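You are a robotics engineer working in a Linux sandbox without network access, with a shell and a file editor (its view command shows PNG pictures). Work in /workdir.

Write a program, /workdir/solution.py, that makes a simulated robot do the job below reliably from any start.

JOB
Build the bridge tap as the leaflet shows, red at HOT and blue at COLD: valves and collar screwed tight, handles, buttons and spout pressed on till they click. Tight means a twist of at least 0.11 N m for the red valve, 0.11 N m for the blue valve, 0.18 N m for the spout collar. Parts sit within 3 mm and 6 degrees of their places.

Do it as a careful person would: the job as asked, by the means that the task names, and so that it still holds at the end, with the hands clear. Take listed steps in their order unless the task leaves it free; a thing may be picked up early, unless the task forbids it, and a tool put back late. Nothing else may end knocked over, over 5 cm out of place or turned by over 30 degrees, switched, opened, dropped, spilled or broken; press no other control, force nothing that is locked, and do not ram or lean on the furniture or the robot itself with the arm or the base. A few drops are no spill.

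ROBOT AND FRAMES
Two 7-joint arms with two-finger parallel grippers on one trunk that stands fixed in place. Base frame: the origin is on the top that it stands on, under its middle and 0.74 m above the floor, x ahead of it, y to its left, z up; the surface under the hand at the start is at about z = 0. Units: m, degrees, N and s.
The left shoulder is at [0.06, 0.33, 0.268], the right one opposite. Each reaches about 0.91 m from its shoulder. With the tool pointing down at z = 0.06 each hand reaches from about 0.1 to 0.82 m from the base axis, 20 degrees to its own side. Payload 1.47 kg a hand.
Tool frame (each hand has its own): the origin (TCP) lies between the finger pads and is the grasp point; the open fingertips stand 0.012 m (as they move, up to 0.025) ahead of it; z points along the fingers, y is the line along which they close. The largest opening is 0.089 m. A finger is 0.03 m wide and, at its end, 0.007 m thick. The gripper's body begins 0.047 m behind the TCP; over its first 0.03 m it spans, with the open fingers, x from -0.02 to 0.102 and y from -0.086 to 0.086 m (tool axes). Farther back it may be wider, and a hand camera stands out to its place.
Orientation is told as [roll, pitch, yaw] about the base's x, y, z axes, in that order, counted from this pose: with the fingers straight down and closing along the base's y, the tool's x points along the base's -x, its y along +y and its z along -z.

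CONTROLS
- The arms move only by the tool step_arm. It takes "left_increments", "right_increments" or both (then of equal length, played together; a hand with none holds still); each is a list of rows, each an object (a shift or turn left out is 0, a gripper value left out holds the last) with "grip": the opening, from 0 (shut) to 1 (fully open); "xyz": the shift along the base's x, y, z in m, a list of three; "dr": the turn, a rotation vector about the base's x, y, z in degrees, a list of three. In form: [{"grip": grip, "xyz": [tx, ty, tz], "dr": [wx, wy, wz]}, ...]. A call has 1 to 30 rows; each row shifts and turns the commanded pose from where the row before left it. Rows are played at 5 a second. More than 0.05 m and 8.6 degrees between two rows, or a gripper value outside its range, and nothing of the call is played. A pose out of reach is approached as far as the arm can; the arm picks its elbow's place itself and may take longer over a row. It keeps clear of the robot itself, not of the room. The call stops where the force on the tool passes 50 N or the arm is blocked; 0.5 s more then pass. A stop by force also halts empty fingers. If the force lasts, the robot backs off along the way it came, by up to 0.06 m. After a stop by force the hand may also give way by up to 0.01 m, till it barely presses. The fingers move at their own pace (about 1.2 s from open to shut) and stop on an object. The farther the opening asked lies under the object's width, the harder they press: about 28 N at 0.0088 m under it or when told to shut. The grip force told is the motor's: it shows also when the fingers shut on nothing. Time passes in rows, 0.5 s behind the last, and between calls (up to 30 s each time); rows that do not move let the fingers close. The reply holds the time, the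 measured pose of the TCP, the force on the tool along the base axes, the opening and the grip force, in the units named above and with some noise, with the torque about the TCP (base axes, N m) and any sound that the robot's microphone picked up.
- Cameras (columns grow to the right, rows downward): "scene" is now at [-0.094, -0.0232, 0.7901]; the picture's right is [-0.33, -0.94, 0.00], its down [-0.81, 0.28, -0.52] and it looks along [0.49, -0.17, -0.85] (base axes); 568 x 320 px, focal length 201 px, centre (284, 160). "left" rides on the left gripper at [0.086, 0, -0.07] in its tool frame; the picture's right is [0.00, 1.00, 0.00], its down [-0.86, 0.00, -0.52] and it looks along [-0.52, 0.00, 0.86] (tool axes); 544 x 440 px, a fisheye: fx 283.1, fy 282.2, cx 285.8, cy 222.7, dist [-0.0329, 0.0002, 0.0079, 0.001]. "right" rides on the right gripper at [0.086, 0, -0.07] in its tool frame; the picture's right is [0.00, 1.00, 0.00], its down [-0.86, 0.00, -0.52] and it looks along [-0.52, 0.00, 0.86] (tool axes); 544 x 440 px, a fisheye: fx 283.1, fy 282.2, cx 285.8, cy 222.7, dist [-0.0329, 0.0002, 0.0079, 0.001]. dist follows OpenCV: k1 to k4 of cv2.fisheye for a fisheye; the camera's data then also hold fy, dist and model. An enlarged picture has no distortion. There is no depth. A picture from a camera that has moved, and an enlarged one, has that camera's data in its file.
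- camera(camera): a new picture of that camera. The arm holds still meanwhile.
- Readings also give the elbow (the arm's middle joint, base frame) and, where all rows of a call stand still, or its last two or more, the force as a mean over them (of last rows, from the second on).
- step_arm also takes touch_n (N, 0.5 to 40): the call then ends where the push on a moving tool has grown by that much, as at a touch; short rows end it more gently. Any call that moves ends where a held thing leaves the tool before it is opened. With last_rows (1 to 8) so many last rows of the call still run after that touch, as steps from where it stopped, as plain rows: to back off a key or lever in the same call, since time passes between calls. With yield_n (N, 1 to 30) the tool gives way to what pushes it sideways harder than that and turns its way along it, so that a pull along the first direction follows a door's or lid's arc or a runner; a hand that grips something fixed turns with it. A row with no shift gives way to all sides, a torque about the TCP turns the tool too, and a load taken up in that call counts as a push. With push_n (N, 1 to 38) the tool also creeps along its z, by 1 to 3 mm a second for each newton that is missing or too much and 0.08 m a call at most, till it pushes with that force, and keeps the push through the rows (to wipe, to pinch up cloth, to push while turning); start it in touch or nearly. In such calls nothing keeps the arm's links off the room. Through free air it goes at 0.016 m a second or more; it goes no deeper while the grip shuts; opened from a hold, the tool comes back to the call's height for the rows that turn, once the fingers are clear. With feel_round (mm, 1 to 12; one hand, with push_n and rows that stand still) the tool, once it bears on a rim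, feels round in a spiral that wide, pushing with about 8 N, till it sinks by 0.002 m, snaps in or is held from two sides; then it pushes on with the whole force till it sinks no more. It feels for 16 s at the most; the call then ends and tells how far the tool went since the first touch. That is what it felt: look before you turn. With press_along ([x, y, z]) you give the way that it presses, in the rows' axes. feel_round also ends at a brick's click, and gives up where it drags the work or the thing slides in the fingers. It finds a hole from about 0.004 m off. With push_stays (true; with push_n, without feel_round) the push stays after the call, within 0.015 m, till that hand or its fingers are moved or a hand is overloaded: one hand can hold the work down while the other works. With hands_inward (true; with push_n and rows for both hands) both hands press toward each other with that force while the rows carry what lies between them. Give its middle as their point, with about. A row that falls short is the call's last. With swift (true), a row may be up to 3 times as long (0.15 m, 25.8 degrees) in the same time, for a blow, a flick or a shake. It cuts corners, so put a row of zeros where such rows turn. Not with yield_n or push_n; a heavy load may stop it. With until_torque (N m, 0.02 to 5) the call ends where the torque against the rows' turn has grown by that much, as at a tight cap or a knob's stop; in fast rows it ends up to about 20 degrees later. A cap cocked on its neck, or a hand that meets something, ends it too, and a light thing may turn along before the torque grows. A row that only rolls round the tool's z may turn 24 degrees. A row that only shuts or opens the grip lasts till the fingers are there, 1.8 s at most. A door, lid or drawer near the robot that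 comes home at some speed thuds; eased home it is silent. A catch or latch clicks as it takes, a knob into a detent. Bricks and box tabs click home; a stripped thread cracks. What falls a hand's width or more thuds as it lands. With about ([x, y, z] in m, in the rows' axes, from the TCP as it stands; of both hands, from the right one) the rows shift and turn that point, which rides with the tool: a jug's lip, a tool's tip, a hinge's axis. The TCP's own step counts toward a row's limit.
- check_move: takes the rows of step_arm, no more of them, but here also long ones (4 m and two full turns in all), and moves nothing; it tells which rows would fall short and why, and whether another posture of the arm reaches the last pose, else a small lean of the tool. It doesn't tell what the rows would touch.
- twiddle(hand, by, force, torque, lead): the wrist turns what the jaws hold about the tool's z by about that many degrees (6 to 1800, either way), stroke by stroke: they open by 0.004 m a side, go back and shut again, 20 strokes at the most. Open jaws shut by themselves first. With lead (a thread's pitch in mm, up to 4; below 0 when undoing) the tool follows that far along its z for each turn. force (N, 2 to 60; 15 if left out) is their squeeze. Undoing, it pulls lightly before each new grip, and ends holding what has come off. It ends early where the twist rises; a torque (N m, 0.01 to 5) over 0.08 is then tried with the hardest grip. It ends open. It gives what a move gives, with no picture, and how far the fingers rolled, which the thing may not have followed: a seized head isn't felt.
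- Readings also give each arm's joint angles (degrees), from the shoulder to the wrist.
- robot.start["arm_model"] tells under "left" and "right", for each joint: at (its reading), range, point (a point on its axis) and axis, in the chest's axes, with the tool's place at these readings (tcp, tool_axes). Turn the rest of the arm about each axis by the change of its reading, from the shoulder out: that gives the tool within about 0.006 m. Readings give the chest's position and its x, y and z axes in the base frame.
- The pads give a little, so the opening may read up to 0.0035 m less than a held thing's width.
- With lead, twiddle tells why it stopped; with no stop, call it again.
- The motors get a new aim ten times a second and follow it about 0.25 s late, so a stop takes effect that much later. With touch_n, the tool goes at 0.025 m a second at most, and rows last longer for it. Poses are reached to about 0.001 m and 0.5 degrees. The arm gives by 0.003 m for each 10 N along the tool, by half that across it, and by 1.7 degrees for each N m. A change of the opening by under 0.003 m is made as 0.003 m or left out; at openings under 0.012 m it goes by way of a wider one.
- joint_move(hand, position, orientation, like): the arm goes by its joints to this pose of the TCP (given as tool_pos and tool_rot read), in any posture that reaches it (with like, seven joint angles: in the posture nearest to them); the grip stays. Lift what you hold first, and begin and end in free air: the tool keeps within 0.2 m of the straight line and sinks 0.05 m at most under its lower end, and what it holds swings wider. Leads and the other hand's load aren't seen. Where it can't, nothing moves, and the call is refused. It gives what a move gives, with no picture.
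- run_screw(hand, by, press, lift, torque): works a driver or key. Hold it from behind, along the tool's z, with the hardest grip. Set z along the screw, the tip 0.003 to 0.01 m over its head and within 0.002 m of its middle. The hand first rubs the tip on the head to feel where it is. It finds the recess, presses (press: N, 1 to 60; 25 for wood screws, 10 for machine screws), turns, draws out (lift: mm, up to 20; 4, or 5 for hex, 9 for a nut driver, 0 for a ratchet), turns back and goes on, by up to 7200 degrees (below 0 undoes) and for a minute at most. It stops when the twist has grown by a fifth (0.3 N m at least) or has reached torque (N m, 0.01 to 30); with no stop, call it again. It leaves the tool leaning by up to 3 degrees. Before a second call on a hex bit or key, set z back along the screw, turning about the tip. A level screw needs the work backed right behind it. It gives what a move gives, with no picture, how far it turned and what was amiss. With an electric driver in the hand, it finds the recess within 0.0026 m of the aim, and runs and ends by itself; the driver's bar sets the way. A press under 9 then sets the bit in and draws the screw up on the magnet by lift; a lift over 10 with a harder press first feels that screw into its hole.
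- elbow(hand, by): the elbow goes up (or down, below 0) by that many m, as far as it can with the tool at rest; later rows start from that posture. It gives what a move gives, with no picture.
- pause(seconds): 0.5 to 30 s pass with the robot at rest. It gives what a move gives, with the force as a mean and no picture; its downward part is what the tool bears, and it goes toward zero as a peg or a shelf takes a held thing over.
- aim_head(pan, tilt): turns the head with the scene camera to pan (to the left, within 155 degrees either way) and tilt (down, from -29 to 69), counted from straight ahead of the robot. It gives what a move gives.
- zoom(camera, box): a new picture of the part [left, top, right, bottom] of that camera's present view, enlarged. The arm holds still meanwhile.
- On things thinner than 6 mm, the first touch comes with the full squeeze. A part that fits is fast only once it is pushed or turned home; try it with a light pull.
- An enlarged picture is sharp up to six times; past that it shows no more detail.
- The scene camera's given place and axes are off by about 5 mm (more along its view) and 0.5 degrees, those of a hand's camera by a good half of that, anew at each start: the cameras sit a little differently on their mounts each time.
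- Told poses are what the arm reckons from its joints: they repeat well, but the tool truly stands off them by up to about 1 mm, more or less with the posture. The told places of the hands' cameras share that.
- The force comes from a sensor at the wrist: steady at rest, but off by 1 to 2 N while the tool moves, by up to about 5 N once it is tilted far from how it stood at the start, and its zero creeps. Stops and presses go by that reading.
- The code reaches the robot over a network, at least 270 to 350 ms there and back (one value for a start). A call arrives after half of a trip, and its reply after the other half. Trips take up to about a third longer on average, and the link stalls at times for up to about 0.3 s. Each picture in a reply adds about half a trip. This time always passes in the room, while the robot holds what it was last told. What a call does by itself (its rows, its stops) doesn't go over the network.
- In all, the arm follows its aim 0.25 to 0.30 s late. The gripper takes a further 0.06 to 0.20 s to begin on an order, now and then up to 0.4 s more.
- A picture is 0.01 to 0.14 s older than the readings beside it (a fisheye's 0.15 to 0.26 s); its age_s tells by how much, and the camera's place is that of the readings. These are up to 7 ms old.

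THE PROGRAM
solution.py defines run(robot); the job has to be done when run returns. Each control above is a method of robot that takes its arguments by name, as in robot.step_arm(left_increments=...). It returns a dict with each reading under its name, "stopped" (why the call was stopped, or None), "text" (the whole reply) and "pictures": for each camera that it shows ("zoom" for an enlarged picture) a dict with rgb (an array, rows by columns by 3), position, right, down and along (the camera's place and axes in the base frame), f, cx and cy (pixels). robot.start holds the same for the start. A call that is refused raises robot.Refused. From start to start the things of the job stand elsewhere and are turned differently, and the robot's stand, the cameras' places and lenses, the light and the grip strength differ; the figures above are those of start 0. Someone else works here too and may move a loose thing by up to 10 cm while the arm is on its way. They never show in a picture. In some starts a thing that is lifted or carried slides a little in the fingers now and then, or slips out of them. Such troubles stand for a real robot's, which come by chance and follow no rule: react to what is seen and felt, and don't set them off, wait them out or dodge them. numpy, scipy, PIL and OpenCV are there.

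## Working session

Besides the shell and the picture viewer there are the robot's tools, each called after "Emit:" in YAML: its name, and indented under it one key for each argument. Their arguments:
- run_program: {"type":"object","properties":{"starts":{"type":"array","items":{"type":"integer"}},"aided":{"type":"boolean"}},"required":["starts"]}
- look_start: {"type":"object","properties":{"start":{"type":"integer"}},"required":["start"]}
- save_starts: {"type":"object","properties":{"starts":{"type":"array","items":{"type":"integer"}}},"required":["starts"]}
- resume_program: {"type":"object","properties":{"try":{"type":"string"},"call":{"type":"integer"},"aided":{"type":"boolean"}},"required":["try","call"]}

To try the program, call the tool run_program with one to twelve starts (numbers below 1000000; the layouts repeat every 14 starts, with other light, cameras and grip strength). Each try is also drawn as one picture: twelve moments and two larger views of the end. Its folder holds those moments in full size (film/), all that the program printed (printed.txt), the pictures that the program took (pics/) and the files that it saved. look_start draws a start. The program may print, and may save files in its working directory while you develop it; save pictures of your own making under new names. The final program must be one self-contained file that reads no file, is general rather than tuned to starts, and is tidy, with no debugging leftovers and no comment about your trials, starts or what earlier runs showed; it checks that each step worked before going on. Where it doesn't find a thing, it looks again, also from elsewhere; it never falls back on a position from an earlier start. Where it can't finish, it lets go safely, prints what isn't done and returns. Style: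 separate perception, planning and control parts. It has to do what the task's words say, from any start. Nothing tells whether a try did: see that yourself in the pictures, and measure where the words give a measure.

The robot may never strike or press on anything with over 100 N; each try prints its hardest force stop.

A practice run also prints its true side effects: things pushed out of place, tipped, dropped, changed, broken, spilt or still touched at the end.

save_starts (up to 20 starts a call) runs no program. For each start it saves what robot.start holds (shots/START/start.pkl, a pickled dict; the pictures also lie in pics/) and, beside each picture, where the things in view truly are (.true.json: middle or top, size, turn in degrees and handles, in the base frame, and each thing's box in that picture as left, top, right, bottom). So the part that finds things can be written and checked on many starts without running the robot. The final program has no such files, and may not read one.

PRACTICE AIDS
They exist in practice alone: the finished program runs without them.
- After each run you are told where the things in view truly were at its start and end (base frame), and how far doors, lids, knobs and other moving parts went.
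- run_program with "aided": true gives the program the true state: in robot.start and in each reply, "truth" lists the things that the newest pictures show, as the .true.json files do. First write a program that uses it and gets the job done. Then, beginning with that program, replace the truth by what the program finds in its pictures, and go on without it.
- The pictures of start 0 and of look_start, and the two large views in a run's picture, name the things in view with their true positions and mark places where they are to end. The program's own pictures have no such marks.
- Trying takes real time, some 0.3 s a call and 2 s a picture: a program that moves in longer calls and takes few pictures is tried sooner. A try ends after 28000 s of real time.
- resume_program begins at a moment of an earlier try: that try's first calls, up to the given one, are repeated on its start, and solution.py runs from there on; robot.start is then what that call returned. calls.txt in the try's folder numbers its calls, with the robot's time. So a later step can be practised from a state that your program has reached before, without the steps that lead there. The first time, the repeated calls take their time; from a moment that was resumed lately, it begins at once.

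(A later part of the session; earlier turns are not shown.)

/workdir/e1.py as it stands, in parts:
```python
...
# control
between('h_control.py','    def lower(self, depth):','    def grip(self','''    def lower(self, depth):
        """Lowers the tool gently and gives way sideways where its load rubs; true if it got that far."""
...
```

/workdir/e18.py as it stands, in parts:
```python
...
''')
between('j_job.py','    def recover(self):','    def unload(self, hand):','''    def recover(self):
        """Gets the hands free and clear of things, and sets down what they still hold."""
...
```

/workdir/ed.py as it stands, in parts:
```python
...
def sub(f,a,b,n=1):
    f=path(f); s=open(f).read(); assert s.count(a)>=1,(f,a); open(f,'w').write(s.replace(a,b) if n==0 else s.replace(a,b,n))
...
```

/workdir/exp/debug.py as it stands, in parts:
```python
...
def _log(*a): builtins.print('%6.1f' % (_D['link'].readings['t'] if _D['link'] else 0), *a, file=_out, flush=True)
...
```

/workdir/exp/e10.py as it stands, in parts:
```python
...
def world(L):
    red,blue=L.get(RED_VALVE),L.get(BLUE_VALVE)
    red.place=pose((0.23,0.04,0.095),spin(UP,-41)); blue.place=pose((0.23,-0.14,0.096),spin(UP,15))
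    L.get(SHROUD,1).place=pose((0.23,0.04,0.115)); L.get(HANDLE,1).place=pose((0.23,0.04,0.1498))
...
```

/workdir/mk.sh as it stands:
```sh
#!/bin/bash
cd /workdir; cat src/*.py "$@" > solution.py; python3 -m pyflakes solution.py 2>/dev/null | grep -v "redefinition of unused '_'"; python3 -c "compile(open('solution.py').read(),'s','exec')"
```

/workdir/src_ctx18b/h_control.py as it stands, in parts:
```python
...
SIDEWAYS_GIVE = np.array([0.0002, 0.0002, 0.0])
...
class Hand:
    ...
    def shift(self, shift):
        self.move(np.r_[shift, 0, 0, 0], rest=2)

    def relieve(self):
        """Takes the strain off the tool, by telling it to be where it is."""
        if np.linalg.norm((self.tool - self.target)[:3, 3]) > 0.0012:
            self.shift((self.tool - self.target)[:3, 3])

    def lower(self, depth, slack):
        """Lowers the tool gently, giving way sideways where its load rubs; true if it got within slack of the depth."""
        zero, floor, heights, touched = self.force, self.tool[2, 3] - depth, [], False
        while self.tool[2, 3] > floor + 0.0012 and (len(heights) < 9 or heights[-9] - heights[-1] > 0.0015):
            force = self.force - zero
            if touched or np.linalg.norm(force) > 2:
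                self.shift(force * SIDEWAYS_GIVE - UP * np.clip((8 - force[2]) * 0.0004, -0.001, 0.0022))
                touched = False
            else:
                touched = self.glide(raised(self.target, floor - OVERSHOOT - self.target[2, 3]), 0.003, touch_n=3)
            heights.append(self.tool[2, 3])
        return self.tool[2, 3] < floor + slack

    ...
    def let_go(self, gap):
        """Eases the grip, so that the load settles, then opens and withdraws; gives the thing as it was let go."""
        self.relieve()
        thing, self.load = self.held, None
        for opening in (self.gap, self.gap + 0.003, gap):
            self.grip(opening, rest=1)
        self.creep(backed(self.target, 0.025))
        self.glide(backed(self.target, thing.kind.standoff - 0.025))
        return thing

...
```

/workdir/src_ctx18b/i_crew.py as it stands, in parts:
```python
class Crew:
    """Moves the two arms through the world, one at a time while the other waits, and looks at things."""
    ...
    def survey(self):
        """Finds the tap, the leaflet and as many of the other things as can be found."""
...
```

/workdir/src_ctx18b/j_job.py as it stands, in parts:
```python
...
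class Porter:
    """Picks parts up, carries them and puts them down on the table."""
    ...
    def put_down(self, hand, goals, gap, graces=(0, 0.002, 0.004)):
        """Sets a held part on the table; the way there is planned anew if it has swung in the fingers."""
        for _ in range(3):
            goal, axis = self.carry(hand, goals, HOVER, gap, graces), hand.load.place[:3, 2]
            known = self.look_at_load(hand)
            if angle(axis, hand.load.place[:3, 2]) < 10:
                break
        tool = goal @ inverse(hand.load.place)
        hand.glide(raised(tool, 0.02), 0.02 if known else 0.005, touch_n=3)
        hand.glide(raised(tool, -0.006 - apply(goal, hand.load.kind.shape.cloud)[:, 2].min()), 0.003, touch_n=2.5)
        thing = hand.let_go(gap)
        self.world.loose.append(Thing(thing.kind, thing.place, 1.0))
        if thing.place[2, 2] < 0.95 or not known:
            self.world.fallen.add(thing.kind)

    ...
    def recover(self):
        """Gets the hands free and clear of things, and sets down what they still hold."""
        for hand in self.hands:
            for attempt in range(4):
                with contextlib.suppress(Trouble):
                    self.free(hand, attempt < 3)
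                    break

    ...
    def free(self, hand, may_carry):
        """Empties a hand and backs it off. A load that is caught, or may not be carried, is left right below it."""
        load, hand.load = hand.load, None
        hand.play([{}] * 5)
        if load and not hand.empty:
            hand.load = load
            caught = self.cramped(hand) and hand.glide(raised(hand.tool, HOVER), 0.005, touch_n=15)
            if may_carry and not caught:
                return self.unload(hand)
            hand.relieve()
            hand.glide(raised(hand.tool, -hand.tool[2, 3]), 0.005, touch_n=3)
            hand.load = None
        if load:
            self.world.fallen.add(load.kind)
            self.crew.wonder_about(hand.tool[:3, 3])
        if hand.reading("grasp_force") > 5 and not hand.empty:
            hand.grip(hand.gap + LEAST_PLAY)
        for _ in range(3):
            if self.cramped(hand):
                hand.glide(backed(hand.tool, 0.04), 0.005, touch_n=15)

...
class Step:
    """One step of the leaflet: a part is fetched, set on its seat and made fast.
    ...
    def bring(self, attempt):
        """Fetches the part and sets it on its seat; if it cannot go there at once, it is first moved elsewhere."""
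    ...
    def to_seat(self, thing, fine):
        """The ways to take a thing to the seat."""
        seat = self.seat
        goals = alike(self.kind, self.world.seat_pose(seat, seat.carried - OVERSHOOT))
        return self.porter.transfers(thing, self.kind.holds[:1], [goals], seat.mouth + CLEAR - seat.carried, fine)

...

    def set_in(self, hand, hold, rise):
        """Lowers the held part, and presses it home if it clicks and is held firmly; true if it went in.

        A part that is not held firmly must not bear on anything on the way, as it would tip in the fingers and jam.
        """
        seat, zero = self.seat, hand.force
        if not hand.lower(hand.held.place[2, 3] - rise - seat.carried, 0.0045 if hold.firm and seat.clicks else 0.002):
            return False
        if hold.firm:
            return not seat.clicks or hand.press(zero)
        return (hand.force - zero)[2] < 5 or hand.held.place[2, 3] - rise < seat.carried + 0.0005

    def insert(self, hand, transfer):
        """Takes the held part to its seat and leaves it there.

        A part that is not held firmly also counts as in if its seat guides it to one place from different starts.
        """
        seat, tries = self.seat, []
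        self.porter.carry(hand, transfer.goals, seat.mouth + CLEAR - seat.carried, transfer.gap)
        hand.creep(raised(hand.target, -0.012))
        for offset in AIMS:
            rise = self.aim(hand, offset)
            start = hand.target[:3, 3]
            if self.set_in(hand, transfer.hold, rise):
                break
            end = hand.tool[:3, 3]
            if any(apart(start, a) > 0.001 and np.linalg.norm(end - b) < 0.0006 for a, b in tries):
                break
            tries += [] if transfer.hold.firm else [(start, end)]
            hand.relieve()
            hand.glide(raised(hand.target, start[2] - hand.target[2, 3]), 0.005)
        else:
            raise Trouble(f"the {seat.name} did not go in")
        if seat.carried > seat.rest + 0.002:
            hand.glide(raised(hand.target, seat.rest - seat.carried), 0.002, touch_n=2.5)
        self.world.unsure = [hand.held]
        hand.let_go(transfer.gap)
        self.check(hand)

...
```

```bash
cd /workdir && cat src/i_crew.py; cat src/e_arm.py
```

```text
class Crew:
    """Moves the two arms through the world, one at a time while the other waits, and looks at things."""

    def __init__(self, robot):
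        self.link, self.rng = Link(robot), np.random.default_rng(0)
        self.hands, scene = self.link.hands, robot.start["pictures"]["scene"]
        view = View(scene, camera_pose(scene), np.vstack([hand.spheres for hand in self.hands]))
        view.ground = tone_at_mast(view)
        self.world = World(np.array([hand.arm.shoulder * (1, 1, 0) for hand in self.hands]))
        self.world.learn_table(view)
        self.calibrated, self.hints, self.cells = set(), [], PLANE[::4, ::4].reshape(-1, 3)
        self.interest = handiness(self.world.table, self.cells)
        self.berths = {hand: self.berth_for(hand) for hand in self.hands}

    def berth_for(self, hand):
        return plan_berth(self.space(hand, FULL_GAP, hand.other.spheres), hand.joints, self.world.table)

    def space(self, hand, gap, other=None, load=None, without=None):
        """The free space of a hand; unless its spheres are given, the other arm is taken to be at its berth."""
        other = hand.other.arm.spheres(self.berths[hand.other], hand.other.gap) if other is None else other
        return Space(hand.arm, other, self.world.blocks(without), gap, load, -1.0 if self.world.leaflet else 0.27)

    def travel(self, hand, posture):
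        load = cover_of(*hand.load.screen) if hand.load else None
        for hop in (0.9, 0.5, 0.3, 0.2):
            space = self.space(hand, hand.gap, hand.other.spheres, load)
            route = space.route(hand.joints, posture, hand.trail, self.rng)
            if route is None:
                break
            with contextlib.suppress(Refusal):
                if hand.follow(route, hop):
                    return
        raise NoWay(f"the {hand.side} arm found no way")

    def parked(self, hand):
        return np.linalg.norm(hand.spheres - hand.arm.spheres(self.berths[hand], hand.gap), axis=1).max() < 0.07

    def park(self, hand):
        """Takes an arm to its berth, or to a new one if the way there is barred by now."""
        if not self.parked(hand):
            try:
                self.travel(hand, self.berths[hand])
            except NoWay:
                self.berths[hand] = self.berth_for(hand)
                self.travel(hand, self.berths[hand])

    def send(self, hand, posture, gap=None):
        """Gets the other arm out of the way, sets the fingers and takes an arm to a posture."""
        self.park(hand.other)
        if gap is not None and gap < hand.gap:
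            hand.grip(gap)
        self.travel(hand, posture)
        if gap is not None and gap > hand.gap + 0.002:
            hand.grip(gap)

    def visit(self, chains, gap, without=None):
        """Takes the hand that does it best to the start of one of these chains of tool poses; gives both."""
        plans = [(hand, *self.space(hand, gap, without=without).postures(chains, hand.joints)) for hand in self.hands]
        hand, postures, costs = min(plans, key=lambda plan: plan[2].min())
        if not np.isfinite(costs).any():
            raise NoWay("neither hand can get to the work")
        self.send(hand, postures[costs.argmin()], gap)
        return hand, chains[costs.argmin()]

    def go_looking(self, hands, eyes, cells, interest):
        """Takes one of the hands to where it sees most of interest; gives it and the cells in sight, or Nones."""
        screens, options = Obstacles(blocks_of(self.world.fixed) + MAST.blocks), []
        for hand in hands:
            space = self.space(hand, LOOKING_GAP)
            gain, posture, seen = best_lookout(space, hand.joints, screens, eyes, cells, interest)
            options.append((gain * (0.9 if self.parked(hand) else 1), hand, posture, seen))
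        for gain, hand, posture, seen in sorted(options, key=lambda option: -option[0]):
            with contextlib.suppress(NoWay):
                if gain > 0:
                    self.send(hand, posture, LOOKING_GAP)
                    if hand not in self.calibrated and hand.calibrate():
                        self.calibrated.add(hand)
                    return hand, seen
        return None, None

    def look_wide(self, hands, height):
        """A view of the part of the table that has been seen least, or None."""
        world, on = self.world, self.world.table.inside(self.cells) > 0.02
        hand, seen = self.go_looking(hands, world.table.cells(0.14) + UP * height, self.cells[on], self.interest[on])
        self.interest[on] *= self.rng.uniform(0.1, 1, on.sum()) if hand is None else 1 - 0.9 * seen
        self.interest = np.minimum(self.interest / self.interest[on].max(), 1)
        view = hand and hand.look_about()
        if view and world.learn_ground(view):
            world.learn_table(view)
            return view
        return None

    def look_near(self, hands, point, radius, offsets):
        """A view of what is within a radius of a point on the table, from one of these offsets; or None."""
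        around = [point + share * radius * level(way) for share in (0.15, 0.33, 0.65) for way in range(0, 360, 60)]
        cells = self.world.underfoot(np.array([point] + around))
        hand, seen = self.go_looking(hands, point + offsets, cells, np.repeat((4.0, 1.5, 0.7, 0.3), (1, 6, 6, 6)))
        return hand.look(point, radius) if hand and seen[0] else None

    def inspect(self, point):
        """The loose things that are seen around a point from near by."""
        ring = np.array([level(way) for way in self.rng.uniform(0, 60) + np.arange(0, 360, 60)])
        for height, reach in ((0.29, 0.06), (0.4, 0.15)):
            view = self.look_near(self.hands, point, 0.14, reach * ring + UP * height)
            if view:
                return self.world.update(view)
        return []

    def look_round(self, point, radius):
        """Views of what is within a radius of a point on the table, from up to three sides."""
        views = []
        for side in self.rng.uniform(0, 120) + np.array([0, 120, 240]):
            offsets = np.array([(height + radius) * (UP + 0.55 * level(side + off))
                                for height in (0.15, 0.24) for off in (0, -35, 35)])
            views.append(self.look_near(self.hands, point, radius, offsets))
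        return [view for view in views if view]

    def look_under_bridge(self, kind):
        """Looks for a thing of a kind on the tap's base, at a slant from one side and then from the other."""
        tap = self.world.tap.place
        for side in (-1, 1):
            offsets = np.array([tap[:3, :3] @ (side * out, along, height)
                                for out, height in ((0.2, 0.22), (0.15, 0.2)) for along in self.rng.normal(0, 0.06, 4)])
            view = self.look_near(self.hands, tap[:3, 3] + UP * 0.04, 0.13, offsets)
            if view and any(thing.kind is kind for thing in self.world.update(view)):
                return

    def read_labels(self):
        """Looks at the four corners of the tap's base, where its labels may be."""
        world, turn = self.world, self.rng.uniform(0, 60)
        corners = apply(world.tap.place, [LABEL * (x, y, 1) for x in (-1, 1) for y in (-1, 1)])
        eyes = np.array([corners.mean(0) + UP * 0.42 + 0.05 * level(turn + 60 * k) for k in range(6)])
        hand, _ = self.go_looking(self.hands, eyes, corners, np.ones(4))
        view = hand and hand.look(corners.mean(0), 0.2)
        if view and world.learn_ground(view):
            world.read_labels([view])

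    def survey(self):
        """Finds the tap, the leaflet and as many of the other things as can be found."""
        world, views = self.world, []
        for count in range(8):
            view = self.look_wide([self.hands[count]] if count < 2 else self.hands, 0.5)
            if view:
                views = views[-2:] + [view]
            if world.tap is None and count >= 1:
                world.find_fixtures(views)
            while world.tap and views:
                world.update(views.pop(0))
            if world.tap and not world.hot:
                self.read_labels()
            if world.hot and (count >= 3 or not world.missing()):
                break
        if not world.hot:
            raise Trouble("the tap with its labels was not found")
        if not world.known(SPOUT):
            with contextlib.suppress(Trouble):
                self.locate(SPOUT, looks=3)

    def wonder_about(self, point):
        """Makes the next search go to the surroundings of a point first."""
        self.hints = [point * (1, 1, 0)]
        self.interest = 0.05 + np.exp(-(np.linalg.norm(self.cells - point * (1, 1, 0), axis=1) / 0.2) ** 2)

    def verify(self, thing):
        """A thing as it is seen from near by, and from several sides if it may have fallen; or None."""
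        found = [new for new in self.inspect(thing.middle) if new.kind is thing.kind]
        best = max(found, key=lambda new: new.trust - 4 * apart(new.middle, thing.middle), default=None)
        thing = best or thing
        if not self.world.upset(thing):
            return best
        return self.world.reconsider(self.look_round(thing.middle, thing.kind.shape.radius + 0.035), thing)

    def locate(self, kind, choice=0, looks=14):
        """A loose thing of a kind, freshly seen from near by."""
        world, checked = self.world, []
        for count in range(looks):
            known = world.known(kind)
            hints = self.hints + [thing.middle for thing in world.loose if thing.kind is kind.bed or thing.trust < 1]
            hints = [hint for hint in hints if all(apart(hint, point) > 0.05 for point in checked)]
            if known:
                thing = known[choice % len(known) if known[-1].trust > 1 else 0]
                found = self.verify(thing)
                if found:
                    self.hints = []
                    return found
                self.wonder_about(thing.middle)
                thing.trust -= 1
                if thing.trust < -0.5:
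                    world.forget(thing)
            elif kind in world.fallen and count % 5 == 3:
                self.look_under_bridge(kind)
            elif hints and count % 3 != 1:
                checked.append(hints[0])
                self.inspect(hints[0])
            else:
                view = self.look_wide(self.hands, 0.5 if count < 5 else 0.36)
                if count >= 4:
                    world.fallen.add(kind)
                if view:
                    world.update(view)
        raise Trouble(f"the {kind.name} was not found")


# ======================================================================
# PLANNING
# ======================================================================

MOST_LEAN_BACK = 68
# Postures with the arm in an upright plane and the tool pointing down, high over the table.
# The last one is tucked in so far that the arm can swing past the mast.
POISED = np.array([(0, -38, 0, 122, 0, 94, 0), (0, -15, 0, 105, 0, 88, 0), (0, -52, 0, 110, 0, 112, 0)], float)


def screws(points, axes, degrees):
    """The motions (n x 7 x 4 x 4) that turn by these angles about the joints' axes."""
    R = Rotation.from_rotvec((axes * np.radians(degrees)[..., None]).reshape(-1, 3)).as_matrix()
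    T = np.tile(np.eye(4), degrees.shape + (1, 1))
    T[..., :3, :3] = R.reshape(degrees.shape + (3, 3))
    T[..., :3, 3] = points - (T[..., :3, :3] @ points[..., None])[..., 0]
    return T


class Arm:
    """The kinematics of one arm. A posture is a row of seven joint angles in degrees.

    balked holds the tool poses that the arm has fallen short of.
    """

    def __init__(self, model, chest):
        self.points = apply(chest, model["point"])
        self.axes = unit(np.array(model["axis"]) @ chest[:3, :3].T)
        self.home = chest @ pose(model["tcp"], axes_from(model["tool_axes"][2], model["tool_axes"][0]))
        back = self.frames(-np.array([model["at"]]))[0]
        self.points = np.array([apply(T, p) for T, p in zip(back, self.points)])
        self.axes = np.array([T[:3, :3] @ a for T, a in zip(back, self.axes)])
        self.home = back[7] @ self.home
        self.low, self.high = np.array(model["range"]).T
        self.low[1] = max(self.low[1], -MOST_LEAN_BACK)
        self.shoulder, self.balked = self.points[0], []
        self.sense, self.roll = np.sign(self.axes[0, 2]), np.sign(self.axes[6] @ self.home[:3, 2])
        mirror = (1, -np.sign(self.shoulder[1]), 1)
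        links = [(link, beads(np.multiply(a, mirror), np.multiply(b, mirror), r)) for link, a, b, r in LINK_COVER]
        self.link = np.concatenate([np.full(len(spheres), link) for link, spheres in links])
        self.cover = np.vstack([spheres for _, spheres in links]) + np.r_[self.shoulder, 0]

    def frames(self, Q):
        """For each posture, the motion of each link away from the all-zero posture."""
        steps = screws(self.points, self.axes, np.asarray(Q, float))
        F = [np.tile(np.eye(4), (len(Q), 1, 1))]
        for k in range(7):
            F.append(F[-1] @ steps[:, k])
        return np.stack(F, 1)

    def tool(self, Q):
        return self.frames(Q)[:, 7] @ self.home

    def slack(self, Q):
        """How far the joint nearest to one of its limits is from it."""
        return np.minimum(Q - self.low, self.high - Q).min(-1)

    def strain(self, Q):
        """A measure of how awkward postures are: near a limit or a dead point, or far from elbow-up."""
        ease = np.linalg.svd(self.jacobian(Q)[1], compute_uv=False)[:, -1]
        return (np.maximum(1 - self.slack(Q) / 30, 0) ** 2 * 2 + np.maximum(1 - ease / 0.08, 0) ** 2 * 4
                + (Q[:, 2] / 80) ** 2 + (Q[:, 4] / 240) ** 2)

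    def spheres(self, posture, gap):
        """The cover of the whole arm and its gripper."""
        F, hand = self.frames([posture]), hand_cover(gap)
        hand = hand[(hand[:, 3] > 0.009) | (np.arange(len(hand)) % 4 == 0)]
        return np.vstack([place_cover(F, self.cover, self.link)[0],
                          np.c_[apply(F[0, 7] @ self.home, hand[:, :3]), hand[:, 3]]])

    def jacobian(self, Q):
        F = self.frames(Q)
        T = F[:, 7] @ self.home
        axes = (F[:, :7, :3, :3] @ self.axes[..., None])[..., 0]
        points = (F[:, :7, :3, :3] @ self.points[..., None])[..., 0] + F[:, :7, :3, 3]
        return T, np.concatenate([np.cross(axes, T[:, None, :3, 3] - points), 0.3 * axes], 2).transpose(0, 2, 1)

    def solve(self, goals, Q, rounds=30, ease=0.0):
        """Postures near Q that put the tool at the goals, and which of them do.

        With ease, the spare freedom is used to draw the joints away from their limits.
        """
        Q = np.array(Q, float)
        goals = np.broadcast_to(goals, (len(Q), 4, 4))
        for step in range(rounds + 1):
            T, J = self.jacobian(Q)
            turn = Rotation.from_matrix(goals[:, :3, :3] @ T[:, :3, :3].transpose(0, 2, 1)).as_rotvec()
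            error = np.c_[goals[:, :3, 3] - T[:, :3, 3], 0.3 * turn]
            size = np.linalg.norm(error, axis=1)
            if step == rounds or (not ease and size.max(initial=0) < 1e-4):
                return Q, size < 5e-4
            push = np.clip(self.low + 25 - Q, 0, 30) - np.clip(Q - self.high + 25, 0, 30)
            push = np.radians(push) * (ease if step < rounds - 6 else 0)
            damping = (1e-5 + 0.05 * size ** 2)[:, None, None] * np.eye(6)
            rest = error[..., None] - J @ push[..., None]
            Jt = J.transpose(0, 2, 1)
            move = np.degrees(push + (Jt @ np.linalg.solve(J @ Jt + damping, rest))[..., 0])
            Q += move / np.maximum(1, np.abs(move).max(1, keepdims=True) / 25)
            if ease:
                Q[:, ::2] = wrap(Q[:, ::2])
                Q[:, 1::2] = np.clip(Q[:, 1::2], self.low[1::2], self.high[1::2])

    def poised(self, bearings):
        """The poised postures, turned to each of these compass angles: 3 x n x 7."""
        return POISED[:, None] + np.outer(wrap(self.sense * np.asarray(bearings)), np.eye(7)[0])

    def bearing(self, posture):
        """The compass angle of the wrist from the shoulder."""
        return heading(apply(self.frames([posture])[0, 5], self.points[5]) - self.shoulder)

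    def seeds(self, goal):
        """Elbow-up postures that face the goal, to start the search from."""
        towards = heading(goal[:3, 3] - 0.2 * goal[:3, 2] - self.shoulder)
        near = apart(goal[:3, 3], self.shoulder) < 0.42
        wrists = ((0, 60), (90, 60), (-90, 60), (170, -50), (-170, -50), (0, -30))
        Q = np.array([[self.sense * (towards + swing), -35 if near else 10, -self.sense * swing,
                       150 if near else 110, roll, bend, 0]
                      for swing in (0, -50, 50) for roll, bend in wrists], float)
        T = self.tool(Q)
        twist = np.arctan2(T[:, :3, 1] @ goal[:3, 0], T[:, :3, 0] @ goal[:3, 0])
        Q[:, 6] = np.degrees(twist) * self.roll
        Q[:, ::2] = wrap(Q[:, ::2])
        return Q


# Capsules that cover the right arm in its all-zero posture: link, both ends and radius,
# in mm from the shoulder. The left arm is its mirror image.
LINK_COVER = (
    (0, (0, 0, -250), (0, 0, -110), 52), (0, (0, 0, -275), (0, 0, -275), 66), (0, (-60, 0, -235), (-85, 0, -235), 30),
    (1, (0, 0, -100), (0, 0, -20), 51), (1, (0, -14, 0), (0, 30, 0), 53),
    (2, (0, 72, -5), (0, 72, 110), 51), (2, (0, 60, 110), (0, 0, 110), 50), (2, (0, 0, 110), (0, 0, 180), 47),
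    (3, (0, 0, 180), (10, 10, 245), 46), (3, (10, 10, 245), (52, 25, 293), 47), (3, (52, 25, 293), (52, -40, 293), 49),
    (4, (52, -66, 293), (-22, -66, 372), 49), (4, (-22, -60, 372), (-22, -5, 378), 47),
    (4, (-25, 0, 378), (-25, 0, 480), 42),
    (5, (-25, -3, 480), (-25, -52, 565), 39), (5, (-25, -52, 565), (-25, -54, 640), 39),
    (6, (-25, -15, 635), (-25, 15, 635), 42), (6, (-25, 0, 640), (-101, 0, 632), 43),
    (6, (-60, 0, 662), (-60, 0, 662), 43), (6, (-101, 0, 635), (-101, 0, 745), 41))


def beads(start, end, radius, spacing=0.7):
    """Spheres (x, y, z, radius in m) along a capsule that is given in mm."""
    count = 1 + int(np.ceil(np.linalg.norm(np.subtract(end, start)) / (radius * spacing)))
    return np.c_[np.linspace(start, end, count), np.full(count, radius)] * MM


def cover_of(shape, place):
    """Spheres around a shape that stands at this pose."""
    spheres = []
    for T, half, corner in shape.blocks:
        radius, length = np.hypot(*half[:2]) + corner, max(half[2] - corner / 2, 0)
        ends = apply(place @ T, [UP * length, -UP * length]) / MM
        spheres.append(beads(*ends, 1.12 * radius / MM, spacing=1.5))
    return np.vstack(spheres)


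def finger_cover(gap):
    """Spheres that cover the ends of the fingers at an opening, in the tool frame."""
    half, tip = gap / 2 / MM, fingertip(gap) / MM
    return np.vstack([beads((x, side * (half + 3.5), tip - 3.8), (x, side * (half + 3.5), tip - 30), 4.0, spacing=1.4)
                      for side in (-1, 1) for x in (-12.5, -4, 4, 12.5)])


def hand_cover(gap):
    """Spheres that cover the gripper at an opening, in the tool frame."""
    half, tip = gap / 2 / MM, fingertip(gap) / MM
    swing = np.arcsin((half - 9) / 55) + 0.4
    capsules = [((89, 0, -79), (89, 0, -79), 23), ((75, 0, -90), (40, 0, -115), 10),
                ((-46, 0, -82), (-46, 0, -98), 22), ((0, -14, -112), (0, 14, -112), 38),
                ((0, -42, -146), (0, 42, -146), 15), ((0, -18, -82), (0, 18, -82), 33),
                ((0, -26, -62), (0, 26, -62), 23), ((19, -28, -56), (19, 28, -56), 12)]
    for side in (-1, 1):
        knee = (0, side * (35 + 44 * np.sin(swing)), -91 + 44 * np.cos(swing))
        capsules += [((0, side * (half + 6), tip - 19), (0, side * (half + 10), tip - 44), 9.5),
                     ((0, side * (half + 12), tip - 48), knee, 14), (knee, (0, side * 35, -91), 13)]
    return np.vstack([beads(*capsule, spacing=1.4) for capsule in capsules] + [finger_cover(gap)])


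def carried(spheres, poses):
    """The spheres (n x m x 4) at each of n poses."""
    moved = np.tile(spheres, (len(poses), 1, 1))
    moved[..., :3] = apply(poses, spheres[:, :3])
    return moved


def place_cover(frames, cover, link):
    """The spheres of a cover (n x m x 4) for n sets of link motions."""
    spheres = np.tile(cover, (len(frames), 1, 1))
    for k in np.unique(link):
        spheres[:, link == k] = carried(cover[link == k], frames[:, k])
    return spheres


def between(a, b):
    """For each set of spheres in a, the least distance to the spheres b (one set, or one for each)."""
    p, q = a[..., :3], np.swapaxes(b[..., :3], -1, -2)
    squares = (p ** 2).sum(-1)[..., None] + (q ** 2).sum(-2)[..., None, :] - 2 * p @ q
    return (np.sqrt(np.abs(squares)) - a[..., 3:] - b[..., None, :, 3]).min((-1, -2))


# Roughly how far the arm's end moves for each degree of each joint.
JOINT_SWEEP = np.radians([0.55, 0.55, 0.45, 0.5, 0.25, 0.28, 0.1])
# The robot refuses to bring its own links nearer to each other than about this, or to enter the zone round a foot.
OWN_MARGIN = 0.018
FOOT_ZONE = Shape([Lathe([(82, 20), (82, 100)])], 0.02)
# So many poses are tested at a time, which bounds the memory that it takes.
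BATCH = 60
```

```bash
cd /workdir && export OMP_NUM_THREADS=1 OPENBLAS_NUM_THREADS=1 && python3 - <<'E'
from ed import *
sub('h_control.py','''    def lower(self, depth, slack):''','''    def give_way(self, zero):
        """Moves the tool sideways till its load no longer bears on what is beside it."""
        for _ in range(4):
            force = self.force - zero
            if np.linalg.norm(force[:2]) > 1:
                self.shift(force * SIDEWAYS_GIVE)

    def lower(self, depth, slack):''')
sub('h_control.py','''        self.relieve()
        thing, self.load = self.held, None
''','''        thing, self.load = self.held, None
''')
sub('j_job.py','''touch_n=2.5)
        thing = hand.let_go(gap)''','''touch_n=2.5)
        hand.relieve()
        thing = hand.let_go(gap)''')
sub('j_job.py','''    def set_in(self, hand, hold, rise):''','''    def set_in(self, hand, hold, rise, zero):''')
sub('j_job.py','''        seat, zero = self.seat, hand.force
        if not hand.lower''','''        seat = self.seat
        if not hand.lower''')
sub('j_job.py','''            start = hand.target[:3, 3]
            if self.set_in(hand, transfer.hold, rise):''','''            start, zero = hand.target[:3, 3], hand.force
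            if self.set_in(hand, transfer.hold, rise, zero):''')
sub('j_job.py','''        self.world.unsure = [hand.held]
        hand.let_go''','''        hand.relieve()
        hand.give_way(zero)
        self.world.unsure = [hand.held]
        hand.let_go''')
E
cat > exp/one.py <<'E'


# ---- practice harness: only the first step, fetched and set in ----
def _run(robot):
    crew = Crew(robot); crew.world.fallen.add(RED_VALVE); crew.survey(); st = Step(Porter(crew), SEATS[0]); _D['world'] = crew.world; _D['seat'] = SEATS[0]
    for attempt in range(4):
        try: st.bring(attempt); _log('SET IN'); break
        except Trouble as e: st.porter.recover()
E
./mk.sh exp/debug.py exp/one.py; grep -n let_go src/*.py; cat exp/leave.py
```

```text
src/h_control.py:154:    def let_go(self, gap):
src/j_job.py:119:        thing = hand.let_go(gap)
src/j_job.py:345:        hand.let_go(transfer.gap)


# ---- practice harness: a held part is left right below the hand, then fetched again ----
def _run(robot):
    crew = Crew(robot); crew.survey(); w = crew.world; _D['world'] = w
    def fetch(st):
        seen = None
        for _ in range(4):
            thing, seen = seen or crew.locate(st.kind, 0, 10), None
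            hand, tr, direct = st.choose(thing, (False,))
            if hand is None: porter.dislodge(thing); continue
            crew.send(hand, tr.posture, tr.gap); seen = porter.found_again(hand, thing)
            if seen and porter.as_planned(hand, seen, thing, tr):
                porter.pick(hand, seen, tr); return hand, tr
        raise Trouble('not picked')
    for k, carry in ((9, False), (0, False), (6, True)):
        seat = SEATS[k]; _D['seat'] = seat; porter = Porter(crew); st = Step(porter, seat); _log('=====', seat.name)
        try:
            hand, tr = fetch(st); porter.free(hand, carry)
            _log('LEFT', _mm(hand.tool[:3, 3]), hand.gap, hand.load, hand.force, porter.cramped(hand))
            th = crew.locate(seat.kind, 0, 6); _log('FOUND', _mm(th.middle), 'tilt %.0f' % angle(th.place[:3, 2], UP))
        except Trouble as e:
            _log('FAILED', e); porter.recover()
    for h in crew.hands: crew.park(h)
```

Emit:
resume_program:
  try: "073_start150"
  call: 94

```text
start 150: the program ran to its end; ended at 167 s after 0 calls; force stops 0; side effects: none; picture: runs/082_start150/film.png
truly, at the start (base frame, m): valve shroud middle [0.161, -0.06, 0.016], turned 126.0 degrees; valve shroud middle [0.346, -0.181, 0.016], turned -164.0 degrees; nylon bush middle [0.155, -0.212, 0.013], turned -19.0 degrees; red valve middle [0.141, 0.142, 0.012], turned -26.0 degrees; cross handle middle [0.29, 0.396, 0.011], turned 110.0 degrees; red index button middle [0.141, 0.004, 0.008], turned 96.0 degrees; blue valve middle [0.275, 0.291, 0.012], turned 28.0 degrees; cross handle middle [0.407, 0.347, 0.011], turned 66.0 degrees; blue index button middle [0.354, 0.252, 0.008], turned -123.0 degrees; spout collar middle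 [0.199, -0.324, 0.013], turned -38.0 degrees; swan neck spout middle [0.356, -0.465, 0.092], turned 14.0 degrees; leaflet middle [0.556, -0.026, 0.133], turned -101.0 degrees; valve block middle [0.259, 0.223, 0.01], turned -67.0 degrees
truly, at the end (base frame, m): valve shroud middle [0.161, -0.06, 0.016], turned 126.0 degrees; valve shroud middle [0.346, -0.181, 0.016], turned -164.0 degrees; nylon bush middle [0.155, -0.212, 0.013], turned -19.0 degrees; red valve middle [0.12, 0.272, 0.012], turned -65.0 degrees; cross handle middle [0.29, 0.396, 0.011], turned 110.0 degrees; red index button middle [0.141, 0.004, 0.008], turned 96.0 degrees; blue valve middle [0.275, 0.291, 0.012], turned 28.0 degrees; cross handle middle [0.407, 0.347, 0.011], turned 66.0 degrees; blue index button middle [0.354, 0.252, 0.008], turned -123.0 degrees; spout collar middle [0.199, -0.324, 0.013], turned -38.0 degrees; swan neck spout middle [0.356, -0.465, 0.092], turned 14.0 degrees; valve block middle [0.259, 0.223, 0.01], turned -67.0 degrees; leaflet middle [0.556, -0.026, 0.133], turned -101.0 degrees
CRASH             ~~~~^^^^^^^
  File "solution.py", line 2257, in __init__
    self.hands = [Hand(self, side) for side in HANDS]
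                  ~~~~^^^^^^^^^^^^
  File "solution.py", line 2281, in __init__
    self.lens = start["pictures"][side]
                ~~~~~~~~~~~~~~~~~^^^^^^
KeyError: 'left'
```

```bash
cd /workdir && ls exp; cat exp/r.py; cat exp/board.py; cat lg.sh
```

```text
base.py
board.py
debug.py
drops.py
e1.py
e10.py
e11.py
e12.py
e13.py
e14.py
e15.py
e2.py
e3.py
e4.py
e5.py
e6.py
e7.py
e8.py
e9.py
first.py
inject.py
inject2.py
inject3.py
inject4.py
inject5.py
lab.py
leave.py
margin.py
one.py
peek.py
probe1.py
probe2.py
r.py
rel.py
resume.py
resume2.py
s1.py
sweep.py
under.py
BOARD=(8,)


# ---- practice harness: parts are let go low over the tap's base, and must be found and taken off again ----
def _run(robot):
    crew = Crew(robot); crew.survey(); porter = Porter(crew); w = crew.world; _D['world'] = w
    rng = np.random.default_rng(int(abs(crew.hands[0].tool[0, 3]) * 1e4))
    def fetch(st, goal_fn):
        seen = None
        for _ in range(4):
            thing, seen = seen or crew.locate(st.kind, 0, 10), None
            hand, tr, direct = st.choose(thing, (False,))
            if hand is None: porter.dislodge(thing); continue
            crew.send(hand, tr.posture, tr.gap); seen = porter.found_again(hand, thing)
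            if seen and porter.as_planned(hand, seen, thing, tr):
                porter.pick(hand, seen, tr); return hand, tr
        raise Trouble('not picked')
    for k in BOARD:
        _D['near'] = None; seat = SEATS[k]; kind = seat.kind; _D['seat'] = seat; porter = Porter(crew); st = Step(porter, seat); _log('=====', seat.name); _D['troubles'] = 0
        try:
            hand, tr = fetch(st, None)
            spots = [apply(w.tap.place, np.array([rng.choice([-1, 1]) * rng.uniform(0.022, 0.036), rng.uniform(-0.06, 0.06), 0])) for _ in range(14)]
            tilt = rng.choice([0, 0, 90])
            for lift in (0.004, 0.012, 0.025, 0.045, 0.07):
                try:
                    goals = pose(UP * (0.0295 + lift)) @ poses_at(kind.shape, spots, [spin((0, 1, 0), t) for t in (tilt, 0, 45)])
                    goals = goals[[Obstacles(blocks_of(w.fixed)).clearance(cover_of(kind.shape, T)).min() > -0.004 for T in goals]]
                    goal = porter.carry(hand, goals, HOVER, tr.gap, (0,)); break
                except (NoWay, ValueError, IndexError): goal = None
            if goal is None: raise Trouble('no spot')
            hand.glide(goal @ inverse(hand.load.place), 0.005, touch_n=3); at = hand.held.middle
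            hand.let_go(tr.gap); crew.park(hand); _log('INJECT board', _mm(at), lift)
            w.fallen.add(kind); crew.wonder_about(at)
            w.loose = [t for t in w.loose if t.kind is not kind]; _D['near'] = at if kind.count > 1 else None
            th = crew.locate(kind, 0, 10); x = apply(inverse(w.tap.place), th.middle)[0]
            if th.middle[2] > 0.03 and abs(x) > 0.012:
                for share in (1, 0.8, 0.6):
                    shift = -x * share * w.tap.place[:3, 0]
                    try: hand, chain = crew.visit(next(ways_to_shift(th, [shift], 1))[1], 0, th)
                    except NoWay: continue
                    hand.sweep(*chain[:3], shift); crew.park(hand); _log('INJECT pushed under'); break
            if th.middle[2] < 0.03: _log('SETUP fell off'); continue
            w.loose = [t for t in w.loose if t.kind is not kind]; crew.wonder_about(at)
        except Trouble as e:
            _log('SETUP', e); porter.recover(); continue
        for attempt in range(3):
            try:
                hand, tr = fetch(st, None); porter.put_down(hand, tr.goals, tr.gap); _log('OFF THE BOARD', kind.name); break
            except Trouble as e: porter.recover()
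        else: _log('GIVE UP', kind.name)
    for h in crew.hands: crew.park(h)
@_wrap(World, 'known')
def _(old, w, kind):
    return [t for t in old(w, kind) if _D.get('near') is None or kind is not _D['seat'].kind or apart(t.middle, _D['near']) < 0.12]
@_wrap(Crew, 'look_under_bridge')
def _(old, c, k): _log(" UNDER"); old(c, k)
def _true(kind, near):
    return min((t for t in _D['link'].readings.get('truth', []) if t['name'] == kind.name), key=lambda t: apart(t['centre'], near), default=None)
@_wrap(Crew, 'verify')
def _(old, c, thing):
    got = old(c, thing); t = _true(thing.kind, thing.middle)
    if thing.kind in c.world.fallen:
        _log(' LOCATED', got and 'tilt %.0f' % angle(got.place[:3, 2], UP), 'truth', t and (_mm(t['centre']), _mm(np.array(t['centre']) - (got or thing).middle), t.get('tilt')))
    return got
#!/bin/bash
# lg.sh run_start [pattern to keep] : compact log
grep -E "${2:-=====|TROUBLE|STUCK|lower|plan|NOT |NO CLICK|tight|STRAYED|NOWAY|REFUSED|stopped|END|Error}" /workdir/runs/$1/out.txt | sed "s/  */ /g;s/'//g;s/, /,/g" | cut -c1-${W:-170}
```

```bash
cd /workdir && cat exp/resume2.py; echo ------; cat exp/resume.py; echo -----; cat exp/sweep.py; cat rp.py | head -50
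```

```text
# ---- practice harness: goes on from a moment of an earlier try, with a fresh survey ----
def _resumed(robot):
    number, index, last, lost = RESUME
    now = dict(robot.start); start = pickle.load(open('/workdir/shots/%d/start.pkl' % number, 'rb'))
    class Proxy:
        def __getattr__(s, a): return start if a == 'start' else getattr(robot, a)
    crew = Crew(Proxy()); crew.link.readings.update(now); _D['link'] = crew.link; _D['n'] = 0
    for h in crew.hands: h.target = h.tool
    w = crew.world; crew.survey()
    for s in SEATS[:index]: w.mounted[s] = Thing(s.kind, w.seat_pose(s, s.home))
    w.loose = [t for t in w.loose if w.needed(t.kind)]
    w.fallen.add(SEATS[index].kind); crew.wonder_about(np.array(lost))
    try:
        for s in SEATS[index:last + 1]: Step(Porter(crew), s).do()
        print('done')
    except Trouble as t: print('Stopped', t)
    for h in crew.hands: crew.park(h)
_run = _resumed
------


# ---- practice harness: goes on from a moment of an earlier try ----
import types
def _resumed(robot):
    name, index, clicked = RESUME
    d = pickle.load(open('/workdir/runs/%s/log.pkl' % name, 'rb')); now = dict(robot.start)
    start = pickle.load(open('/workdir/shots/%d/start.pkl' % int(name.split('start')[1]), 'rb'))
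    class Proxy:
        def __getattr__(s, a): return start if a == 'start' else getattr(robot, a)
    crew = Crew(Proxy()); crew.link.readings.update(now); _D['link'] = crew.link; _D['n'] = 0
    for h in crew.hands:
        v = [v for v in d['views'] if v['hand'] == h.side and v['t'] <= now['t']][-1]
        h.mount, h.target = inverse(v['tool']) @ v['camera'], h.tool; crew.calibrated.add(h)
    s = [e for e in d['events'] if 'world' in e and e['t'] <= now['t'] + 0.5][-1]['world']; w = crew.world
    kinds = {k.name: k for k in BLOCKS + PARTS + (TAP, LEAFLET)}; th = lambda p: Thing(kinds[p[0]], p[1].copy(), p[2])
    w.tap, w.leaflet, w.hot, w.loose = th(s['tap']), th(s['leaflet']), s['hot'], [th(p) for p in s['loose']]
    w.mounted = {SEATS[k]: th(p) for k, p in s['mounted'].items()}; w.fallen = {kinds[n] for n in s['fallen']}
    step = Step(Porter(crew), SEATS[index]); step.handled = True; crew.link.clicks += clicked
    w.unsure = [Thing(step.kind, w.seat_pose(step.seat, step.seat.rest))]
    try: step.do(); print('done')
    except Trouble as t: print('Stopped', t)
    for h in crew.hands: crew.park(h)
_run = _resumed
-----


# ---- practice harness: sweeps under the bridge with nothing there, and real parts swept on the table ----
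def _run(robot):
    crew = Crew(robot); crew.survey(); porter = Porter(crew); w = crew.world; _D['world'] = w
    rng = np.random.default_rng(int(abs(crew.hands[0].tool[0, 3]) * 1e4))
    def truth(hand, kind, near):
        return min((np.array(t['centre']) for cam in (hand.side, 'scene') for t in crew.link.call('camera', camera=cam)['truth'] if t['name'] == kind.name), key=lambda c: apart(c, near), default=near * np.nan)
    real = porter.found_again
    for k in (0, 6, 9, 8, 4):
        kind = SEATS[k].kind; _log('=====', 'ghost', kind.name); porter.found_again = lambda h, t: t
        for _ in range(200):
            tilt, roll = (kind.rests + kind.falls)[rng.integers(len(kind.rests + kind.falls))]
            P = rest_poses(kind, tilt, roll, 10); T = P[rng.integers(len(P))]; p = np.array([rng.uniform(-.012, .012), rng.uniform(-.06, .06), 0.0296])
            T = shifted(T, apply(w.tap.place, p) - apply(T, kind.shape.middle) * (1, 1, 0))
            if not w.tap.kind.shape.holds(apply(inverse(w.tap.place) @ raised(T, 0.001), kind.shape.cloud), 0).any(): break
        try: porter.dislodge(Thing(kind, T, 1.5)); [crew.park(h) for h in crew.hands]
        except Trouble: porter.recover()
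    w.fallen.clear(); porter.found_again = real; whole = ways_to_shift
    for k, skip in ((0, 6), (6, 6), (9, 12), (1, 12), (7, 12), (8, 6)):
        kind = SEATS[k].kind; _log('=====', 'real', kind.name, skip)
        globals()['ways_to_shift'] = lambda th, sh: itertools.islice(whole(th, sh), skip, None)
        try:
            th = crew.locate(kind, 0, 4); a = th.middle; porter.dislodge(th); h = next(h for h in crew.hands if not crew.parked(h))
            b = truth(h, kind, a); _log(' MOVED', _mm(b - a))
        except Trouble: porter.recover()
    for h in crew.hands: crew.park(h)
"""offline replay of a run's views"""
import glob,pickle,numpy as np,cv2,sys,os,re
from PIL import Image
from dev import *
S=load()
KINDS={k.name:k for k in S.BLOCKS+S.PARTS+(S.TAP,S.LEAFLET)}
class Run:
    def __init__(s,name):
        s.dir=sorted(glob.glob('/workdir/runs/*%s'%name))[-1] if not os.path.isdir('/workdir/runs/'+name) else '/workdir/runs/'+name
        d=pickle.load(open(s.dir+'/log.pkl','rb')); s.meta={v['id']:v for v in d['views']}; s.events=d['events']
        s.pics=sorted(glob.glob(s.dir+'/pics/*_zoom.png'),key=lambda f:int(os.path.basename(f).split('_')[0]))
    def rgb(s,i):
        f=s.dir+'/v%03d.jpg'%i
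        return np.array(Image.open(f if os.path.exists(f) else s.pics[i-1]).convert('RGB'))
    def view(s,i):
        if isinstance(i,tuple): return S.stitched([s.view(k) for k in i])
        m=s.meta[i]
        v=S.View(dict(rgb=s.rgb(i),f=m['f'],cx=m['cx'],cy=m['cy']),m['camera'],m['body'],[(S.fingers_shape(m['gap']),m['tool'])]); v.id=i
        return v
    def event(s,kind,view):
        return next(e for e in s.events if e['kind']==kind and (e['view']==view or isinstance(e['view'],tuple) and view in e['view']))
def thing(p): return S.Thing(KINDS[p[0]],p[1].copy(),p[2])
def world(d):
    w=S.World(np.array([[0.06,0.33,0],[0.06,-0.33,0]])); w.table=S.Table(d['table'][0],*(2*d['table'][1])); w.tap=d['tap'] and thing(d['tap']); w.leaflet=d['leaflet'] and thing(d['leaflet']); w.hot=d['hot']
    w.loose=[thing(p) for p in d['loose']]; w.mounted={S.SEATS[k]:thing(p) for k,p in d['mounted'].items()}; w.fallen={KINDS[n] for n in d['fallen']}
    return w
def montage(ims,cols,out='m.png',size=544):
    ims=[cv2.resize(i,(size,size),interpolation=cv2.INTER_AREA) if i.shape[:2]!=(size,size) else i for i in ims]
    while len(ims)%cols: ims.append(np.zeros_like(ims[0]))
    cv2.imwrite(out,np.vstack([np.hstack(ims[k:k+cols]) for k in range(0,len(ims),cols)]))
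def show(r,i,overlay=True):
    ev=[e for e in r.events if e['view']==i or isinstance(e['view'],tuple) and i in e['view']]
    v=r.view(ev[0]['view'] if ev else i); im=draw(S,v,[],gamma=0.8); held=[]
    for e in ev if overlay else []:
        if e['kind']=='held':
            t,sh=S.in_fingers(v,thing(e['thing']),v.screens[0][1]); held=[t.screen]; draw(S,v,[t.screen],col=(255,255,0),im=im)
        if e['kind']=='align':
            w=world(e['world']); seat=S.SEATS[e['seat']]; sc=[(seat.kind.shape,p) for p in e['screens']]
            z,_=w.align(v,seat,sc); bb=[(t.kind.shape,S.raised(t.place,z)) for t in w.built]; draw(S,v,bb,bb+sc,im=im)
        if e['kind']=='on_seat':
            w=world(e['world']); t=w.on_seat(v,S.SEATS[e['seat']],e['rise']); draw(S,v,[t.screen] if t else [],[x.screen for x in w.built],col=(255,0,255),im=im)
        if e['kind']=='update':
            w=world(e['world']); draw(S,v,[t.screen for t in w.loose],col=(0,0,255),im=im); won=w.update(v); draw(S,v,[t.screen for t in won+w.fixed],im=im)
    cv2.putText(im,str(i),(5,20),0,0.7,(0,255,255),2)
    return im
if __name__=='__main__':
    a=sys.argv[1:]; plain='-p' in a; a=[x for x in a if x!='-p']; ims=[]
    for x in a:
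        if not x.isdigit(): r=Run(x)
        else: ims.append(show(r,int(x),not plain))
```

```bash
cd /workdir && echo "RESUME=(150,0,0,(0.229,0.04,0.0))" > exp/r.py && ./mk.sh exp/debug.py exp/resume2.py exp/r.py
```

```text
(no output)
```

Emit:
save_starts:
  starts: [150]

```text
shots/150: start.pkl, pics/000_scene.true.json, pics/000_right.true.json, pics/000_left.true.json
```

Emit:
resume_program:
  try: "073_start150"
  call: 94

```text
start 150: the program ran to its end; ended at 423 s after 105 calls; force stops 0; side effects: none; picture: runs/084_start150/film.png
truly, at the start (base frame, m): valve shroud middle [0.161, -0.06, 0.016], turned 126.0 degrees; valve shroud middle [0.346, -0.181, 0.016], turned -164.0 degrees; nylon bush middle [0.155, -0.212, 0.013], turned -19.0 degrees; red valve middle [0.141, 0.142, 0.012], turned -26.0 degrees; cross handle middle [0.29, 0.396, 0.011], turned 110.0 degrees; red index button middle [0.141, 0.004, 0.008], turned 96.0 degrees; blue valve middle [0.275, 0.291, 0.012], turned 28.0 degrees; cross handle middle [0.407, 0.347, 0.011], turned 66.0 degrees; blue index button middle [0.354, 0.252, 0.008], turned -123.0 degrees; spout collar middle [0.199, -0.324, 0.013], turned -38.0 degrees; swan neck spout middle [0.356, -0.465, 0.092], turned 14.0 degrees; leaflet middle [0.556, -0.026, 0.133], turned -101.0 degrees; valve block middle [0.259, 0.223, 0.01], turned -67.0 degrees
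truly, at the end (base frame, m): valve shroud middle [0.161, -0.06, 0.016], turned 126.0 degrees; valve shroud middle [0.346, -0.181, 0.016], turned -164.0 degrees; nylon bush middle [0.155, -0.212, 0.013], turned -19.0 degrees; red valve middle [0.12, 0.272, 0.012], turned -65.0 degrees; cross handle middle [0.29, 0.396, 0.011], turned 110.0 degrees; red index button middle [0.141, 0.004, 0.008], turned 96.0 degrees; blue valve middle [0.275, 0.291, 0.012], turned 28.0 degrees; cross handle middle [0.407, 0.347, 0.011], turned 66.0 degrees; blue index button middle [0.354, 0.252, 0.008], turned -123.0 degrees; spout collar middle [0.199, -0.324, 0.013], turned -38.0 degrees; swan neck spout middle [0.356, -0.465, 0.092], turned 14.0 degrees
Setback with the red valve at HOT: the red valve cannot be reached.
Setback with the red valve at HOT: the red valve cannot be reached.
Setback with the red valve at HOT: the red valve cannot be reached.
Setback with the red valve at HOT: the red valve cannot be reached.
Setback with the red valve at HOT: the red valve cannot be reached.
Setback with the red valve at HOT: the red valve cannot be reached.
Setback with the red valve at HOT: the red valve cannot be reached.
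Setback with the red valve at HOT: the red valve cannot be reached.
Setback with the red valve at HOT: the red valve cannot be reached.
Stopped the red valve cannot be reached
```

```bash
cd /workdir && cut -c1-210 runs/084_start150/out.txt | head -70
```

```text
 192.5 mount [-2.4 2.7 -0.2][-0.0 -0.0 -0.0] 0.91
 220.1 mount [0.1 0.9 0.0][-0.1 -0.0 -0.0] 0.99
 220.1 labels 1
 220.1 fixtures ('[230.0 -54.0]', np.float64(-0.2), np.int64(1)) [559.0 -26.0]
 220.1  view (4, 5, 6, 7) 1.5s valve shroud 1.81, spout collar 1.78, valve shroud 1.70, red valve 1.63, blue button 1.81, red button 1.75, nylon bush 1.63 | missing ['spout block', 'valve block', 'swan neck spo
 220.1  view (11, 12, 13, 14) 1.5s spout block 1.67, spout 1.69, valve shroud 1.89, spout collar 1.87, nylon bush 1.80 | missing ['valve block', 'blue valve', 'cross handle']
 237.9  view (15, 16, 17, 18) 3.0s valve block 1.77, cross handle 1.53, red valve 1.64, blue button 1.91, blue valve 1.61, cross handle 1.50 | missing ['red index button']
 258.0  view (19, 20, 21, 22) 2.3s valve block 1.69, cross handle 1.56, red valve 1.65, cross handle 1.52, blue button 1.77, blue valve 1.52, red button 1.73 | missing 
 258.0 ===== red valve at HOT call 56 [313, 233]
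 267.3  view 23 1.7s valve block 1.67, red valve 1.68, blue valve 0.49 | missing 
 267.3  NO PLAN [118.9 270.0 12.1] 5.0s
 267.3  DRAG [118.9 270.0 12.1]
 267.3 TROUBLE the red valve cannot be reached ['do', 'bring', 'dislodge'] call 60
 286.3  view 24 1.1s red valve 1.68 | missing 
 286.3  NO PLAN [118.9 269.8 12.0] 4.7s
 286.3  DRAG [118.9 269.8 12.0]
 286.3 TROUBLE the red valve cannot be reached ['do', 'bring', 'dislodge'] call 65
 302.4  view 25 1.3s red valve 1.70 | missing 
 302.4  NO PLAN [118.8 269.8 12.0] 5.3s
 302.4  DRAG [118.8 269.8 12.0]
 302.4 TROUBLE the red valve cannot be reached ['do', 'bring', 'dislodge'] call 70
 320.9  view 26 1.0s red valve 1.68 | missing 
 320.9  NO PLAN [118.9 269.8 12.1] 4.0s
 320.9  DRAG [118.9 269.8 12.1]
 320.9 TROUBLE the red valve cannot be reached ['do', 'bring', 'dislodge'] call 75
 337.3  view 27 1.1s red valve 1.69 | missing 
 337.3  NO PLAN [119.0 270.3 12.0] 3.6s
 337.3  DRAG [119.0 270.3 12.0]
 337.3 TROUBLE the red valve cannot be reached ['do', 'bring', 'dislodge'] call 80
 352.5  view 28 1.2s red valve 1.68 | missing 
 352.5  NO PLAN [118.9 270.0 12.1] 4.7s
 352.5  DRAG [118.9 270.0 12.1]
 352.5 TROUBLE the red valve cannot be reached ['do', 'bring', 'dislodge'] call 85
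 369.3  view 29 1.5s valve block 1.63, red valve 1.68, blue valve 0.53 | missing 
 369.3  NO PLAN [118.9 269.9 12.1] 3.6s
 369.3  DRAG [118.9 269.9 12.1]
 369.3 TROUBLE the red valve cannot be reached ['do', 'bring', 'dislodge'] call 90
 384.4  view 30 1.3s red valve 1.68 | missing 
 384.4  NO PLAN [119.1 270.3 11.9] 3.3s
 384.4  DRAG [119.1 270.3 11.9]
 384.4 TROUBLE the red valve cannot be reached ['do', 'bring', 'dislodge'] call 95
 399.0  view 31 1.8s valve block 1.65, red valve 1.69 | missing 
 399.0  NO PLAN [118.7 270.2 12.1] 5.8s
 399.0  DRAG [118.7 270.2 12.1]
 399.0 TROUBLE the red valve cannot be reached ['do', 'bring', 'dislodge'] call 100
 422.9 END troubles 9 MB [313, 233] cpu 121
```

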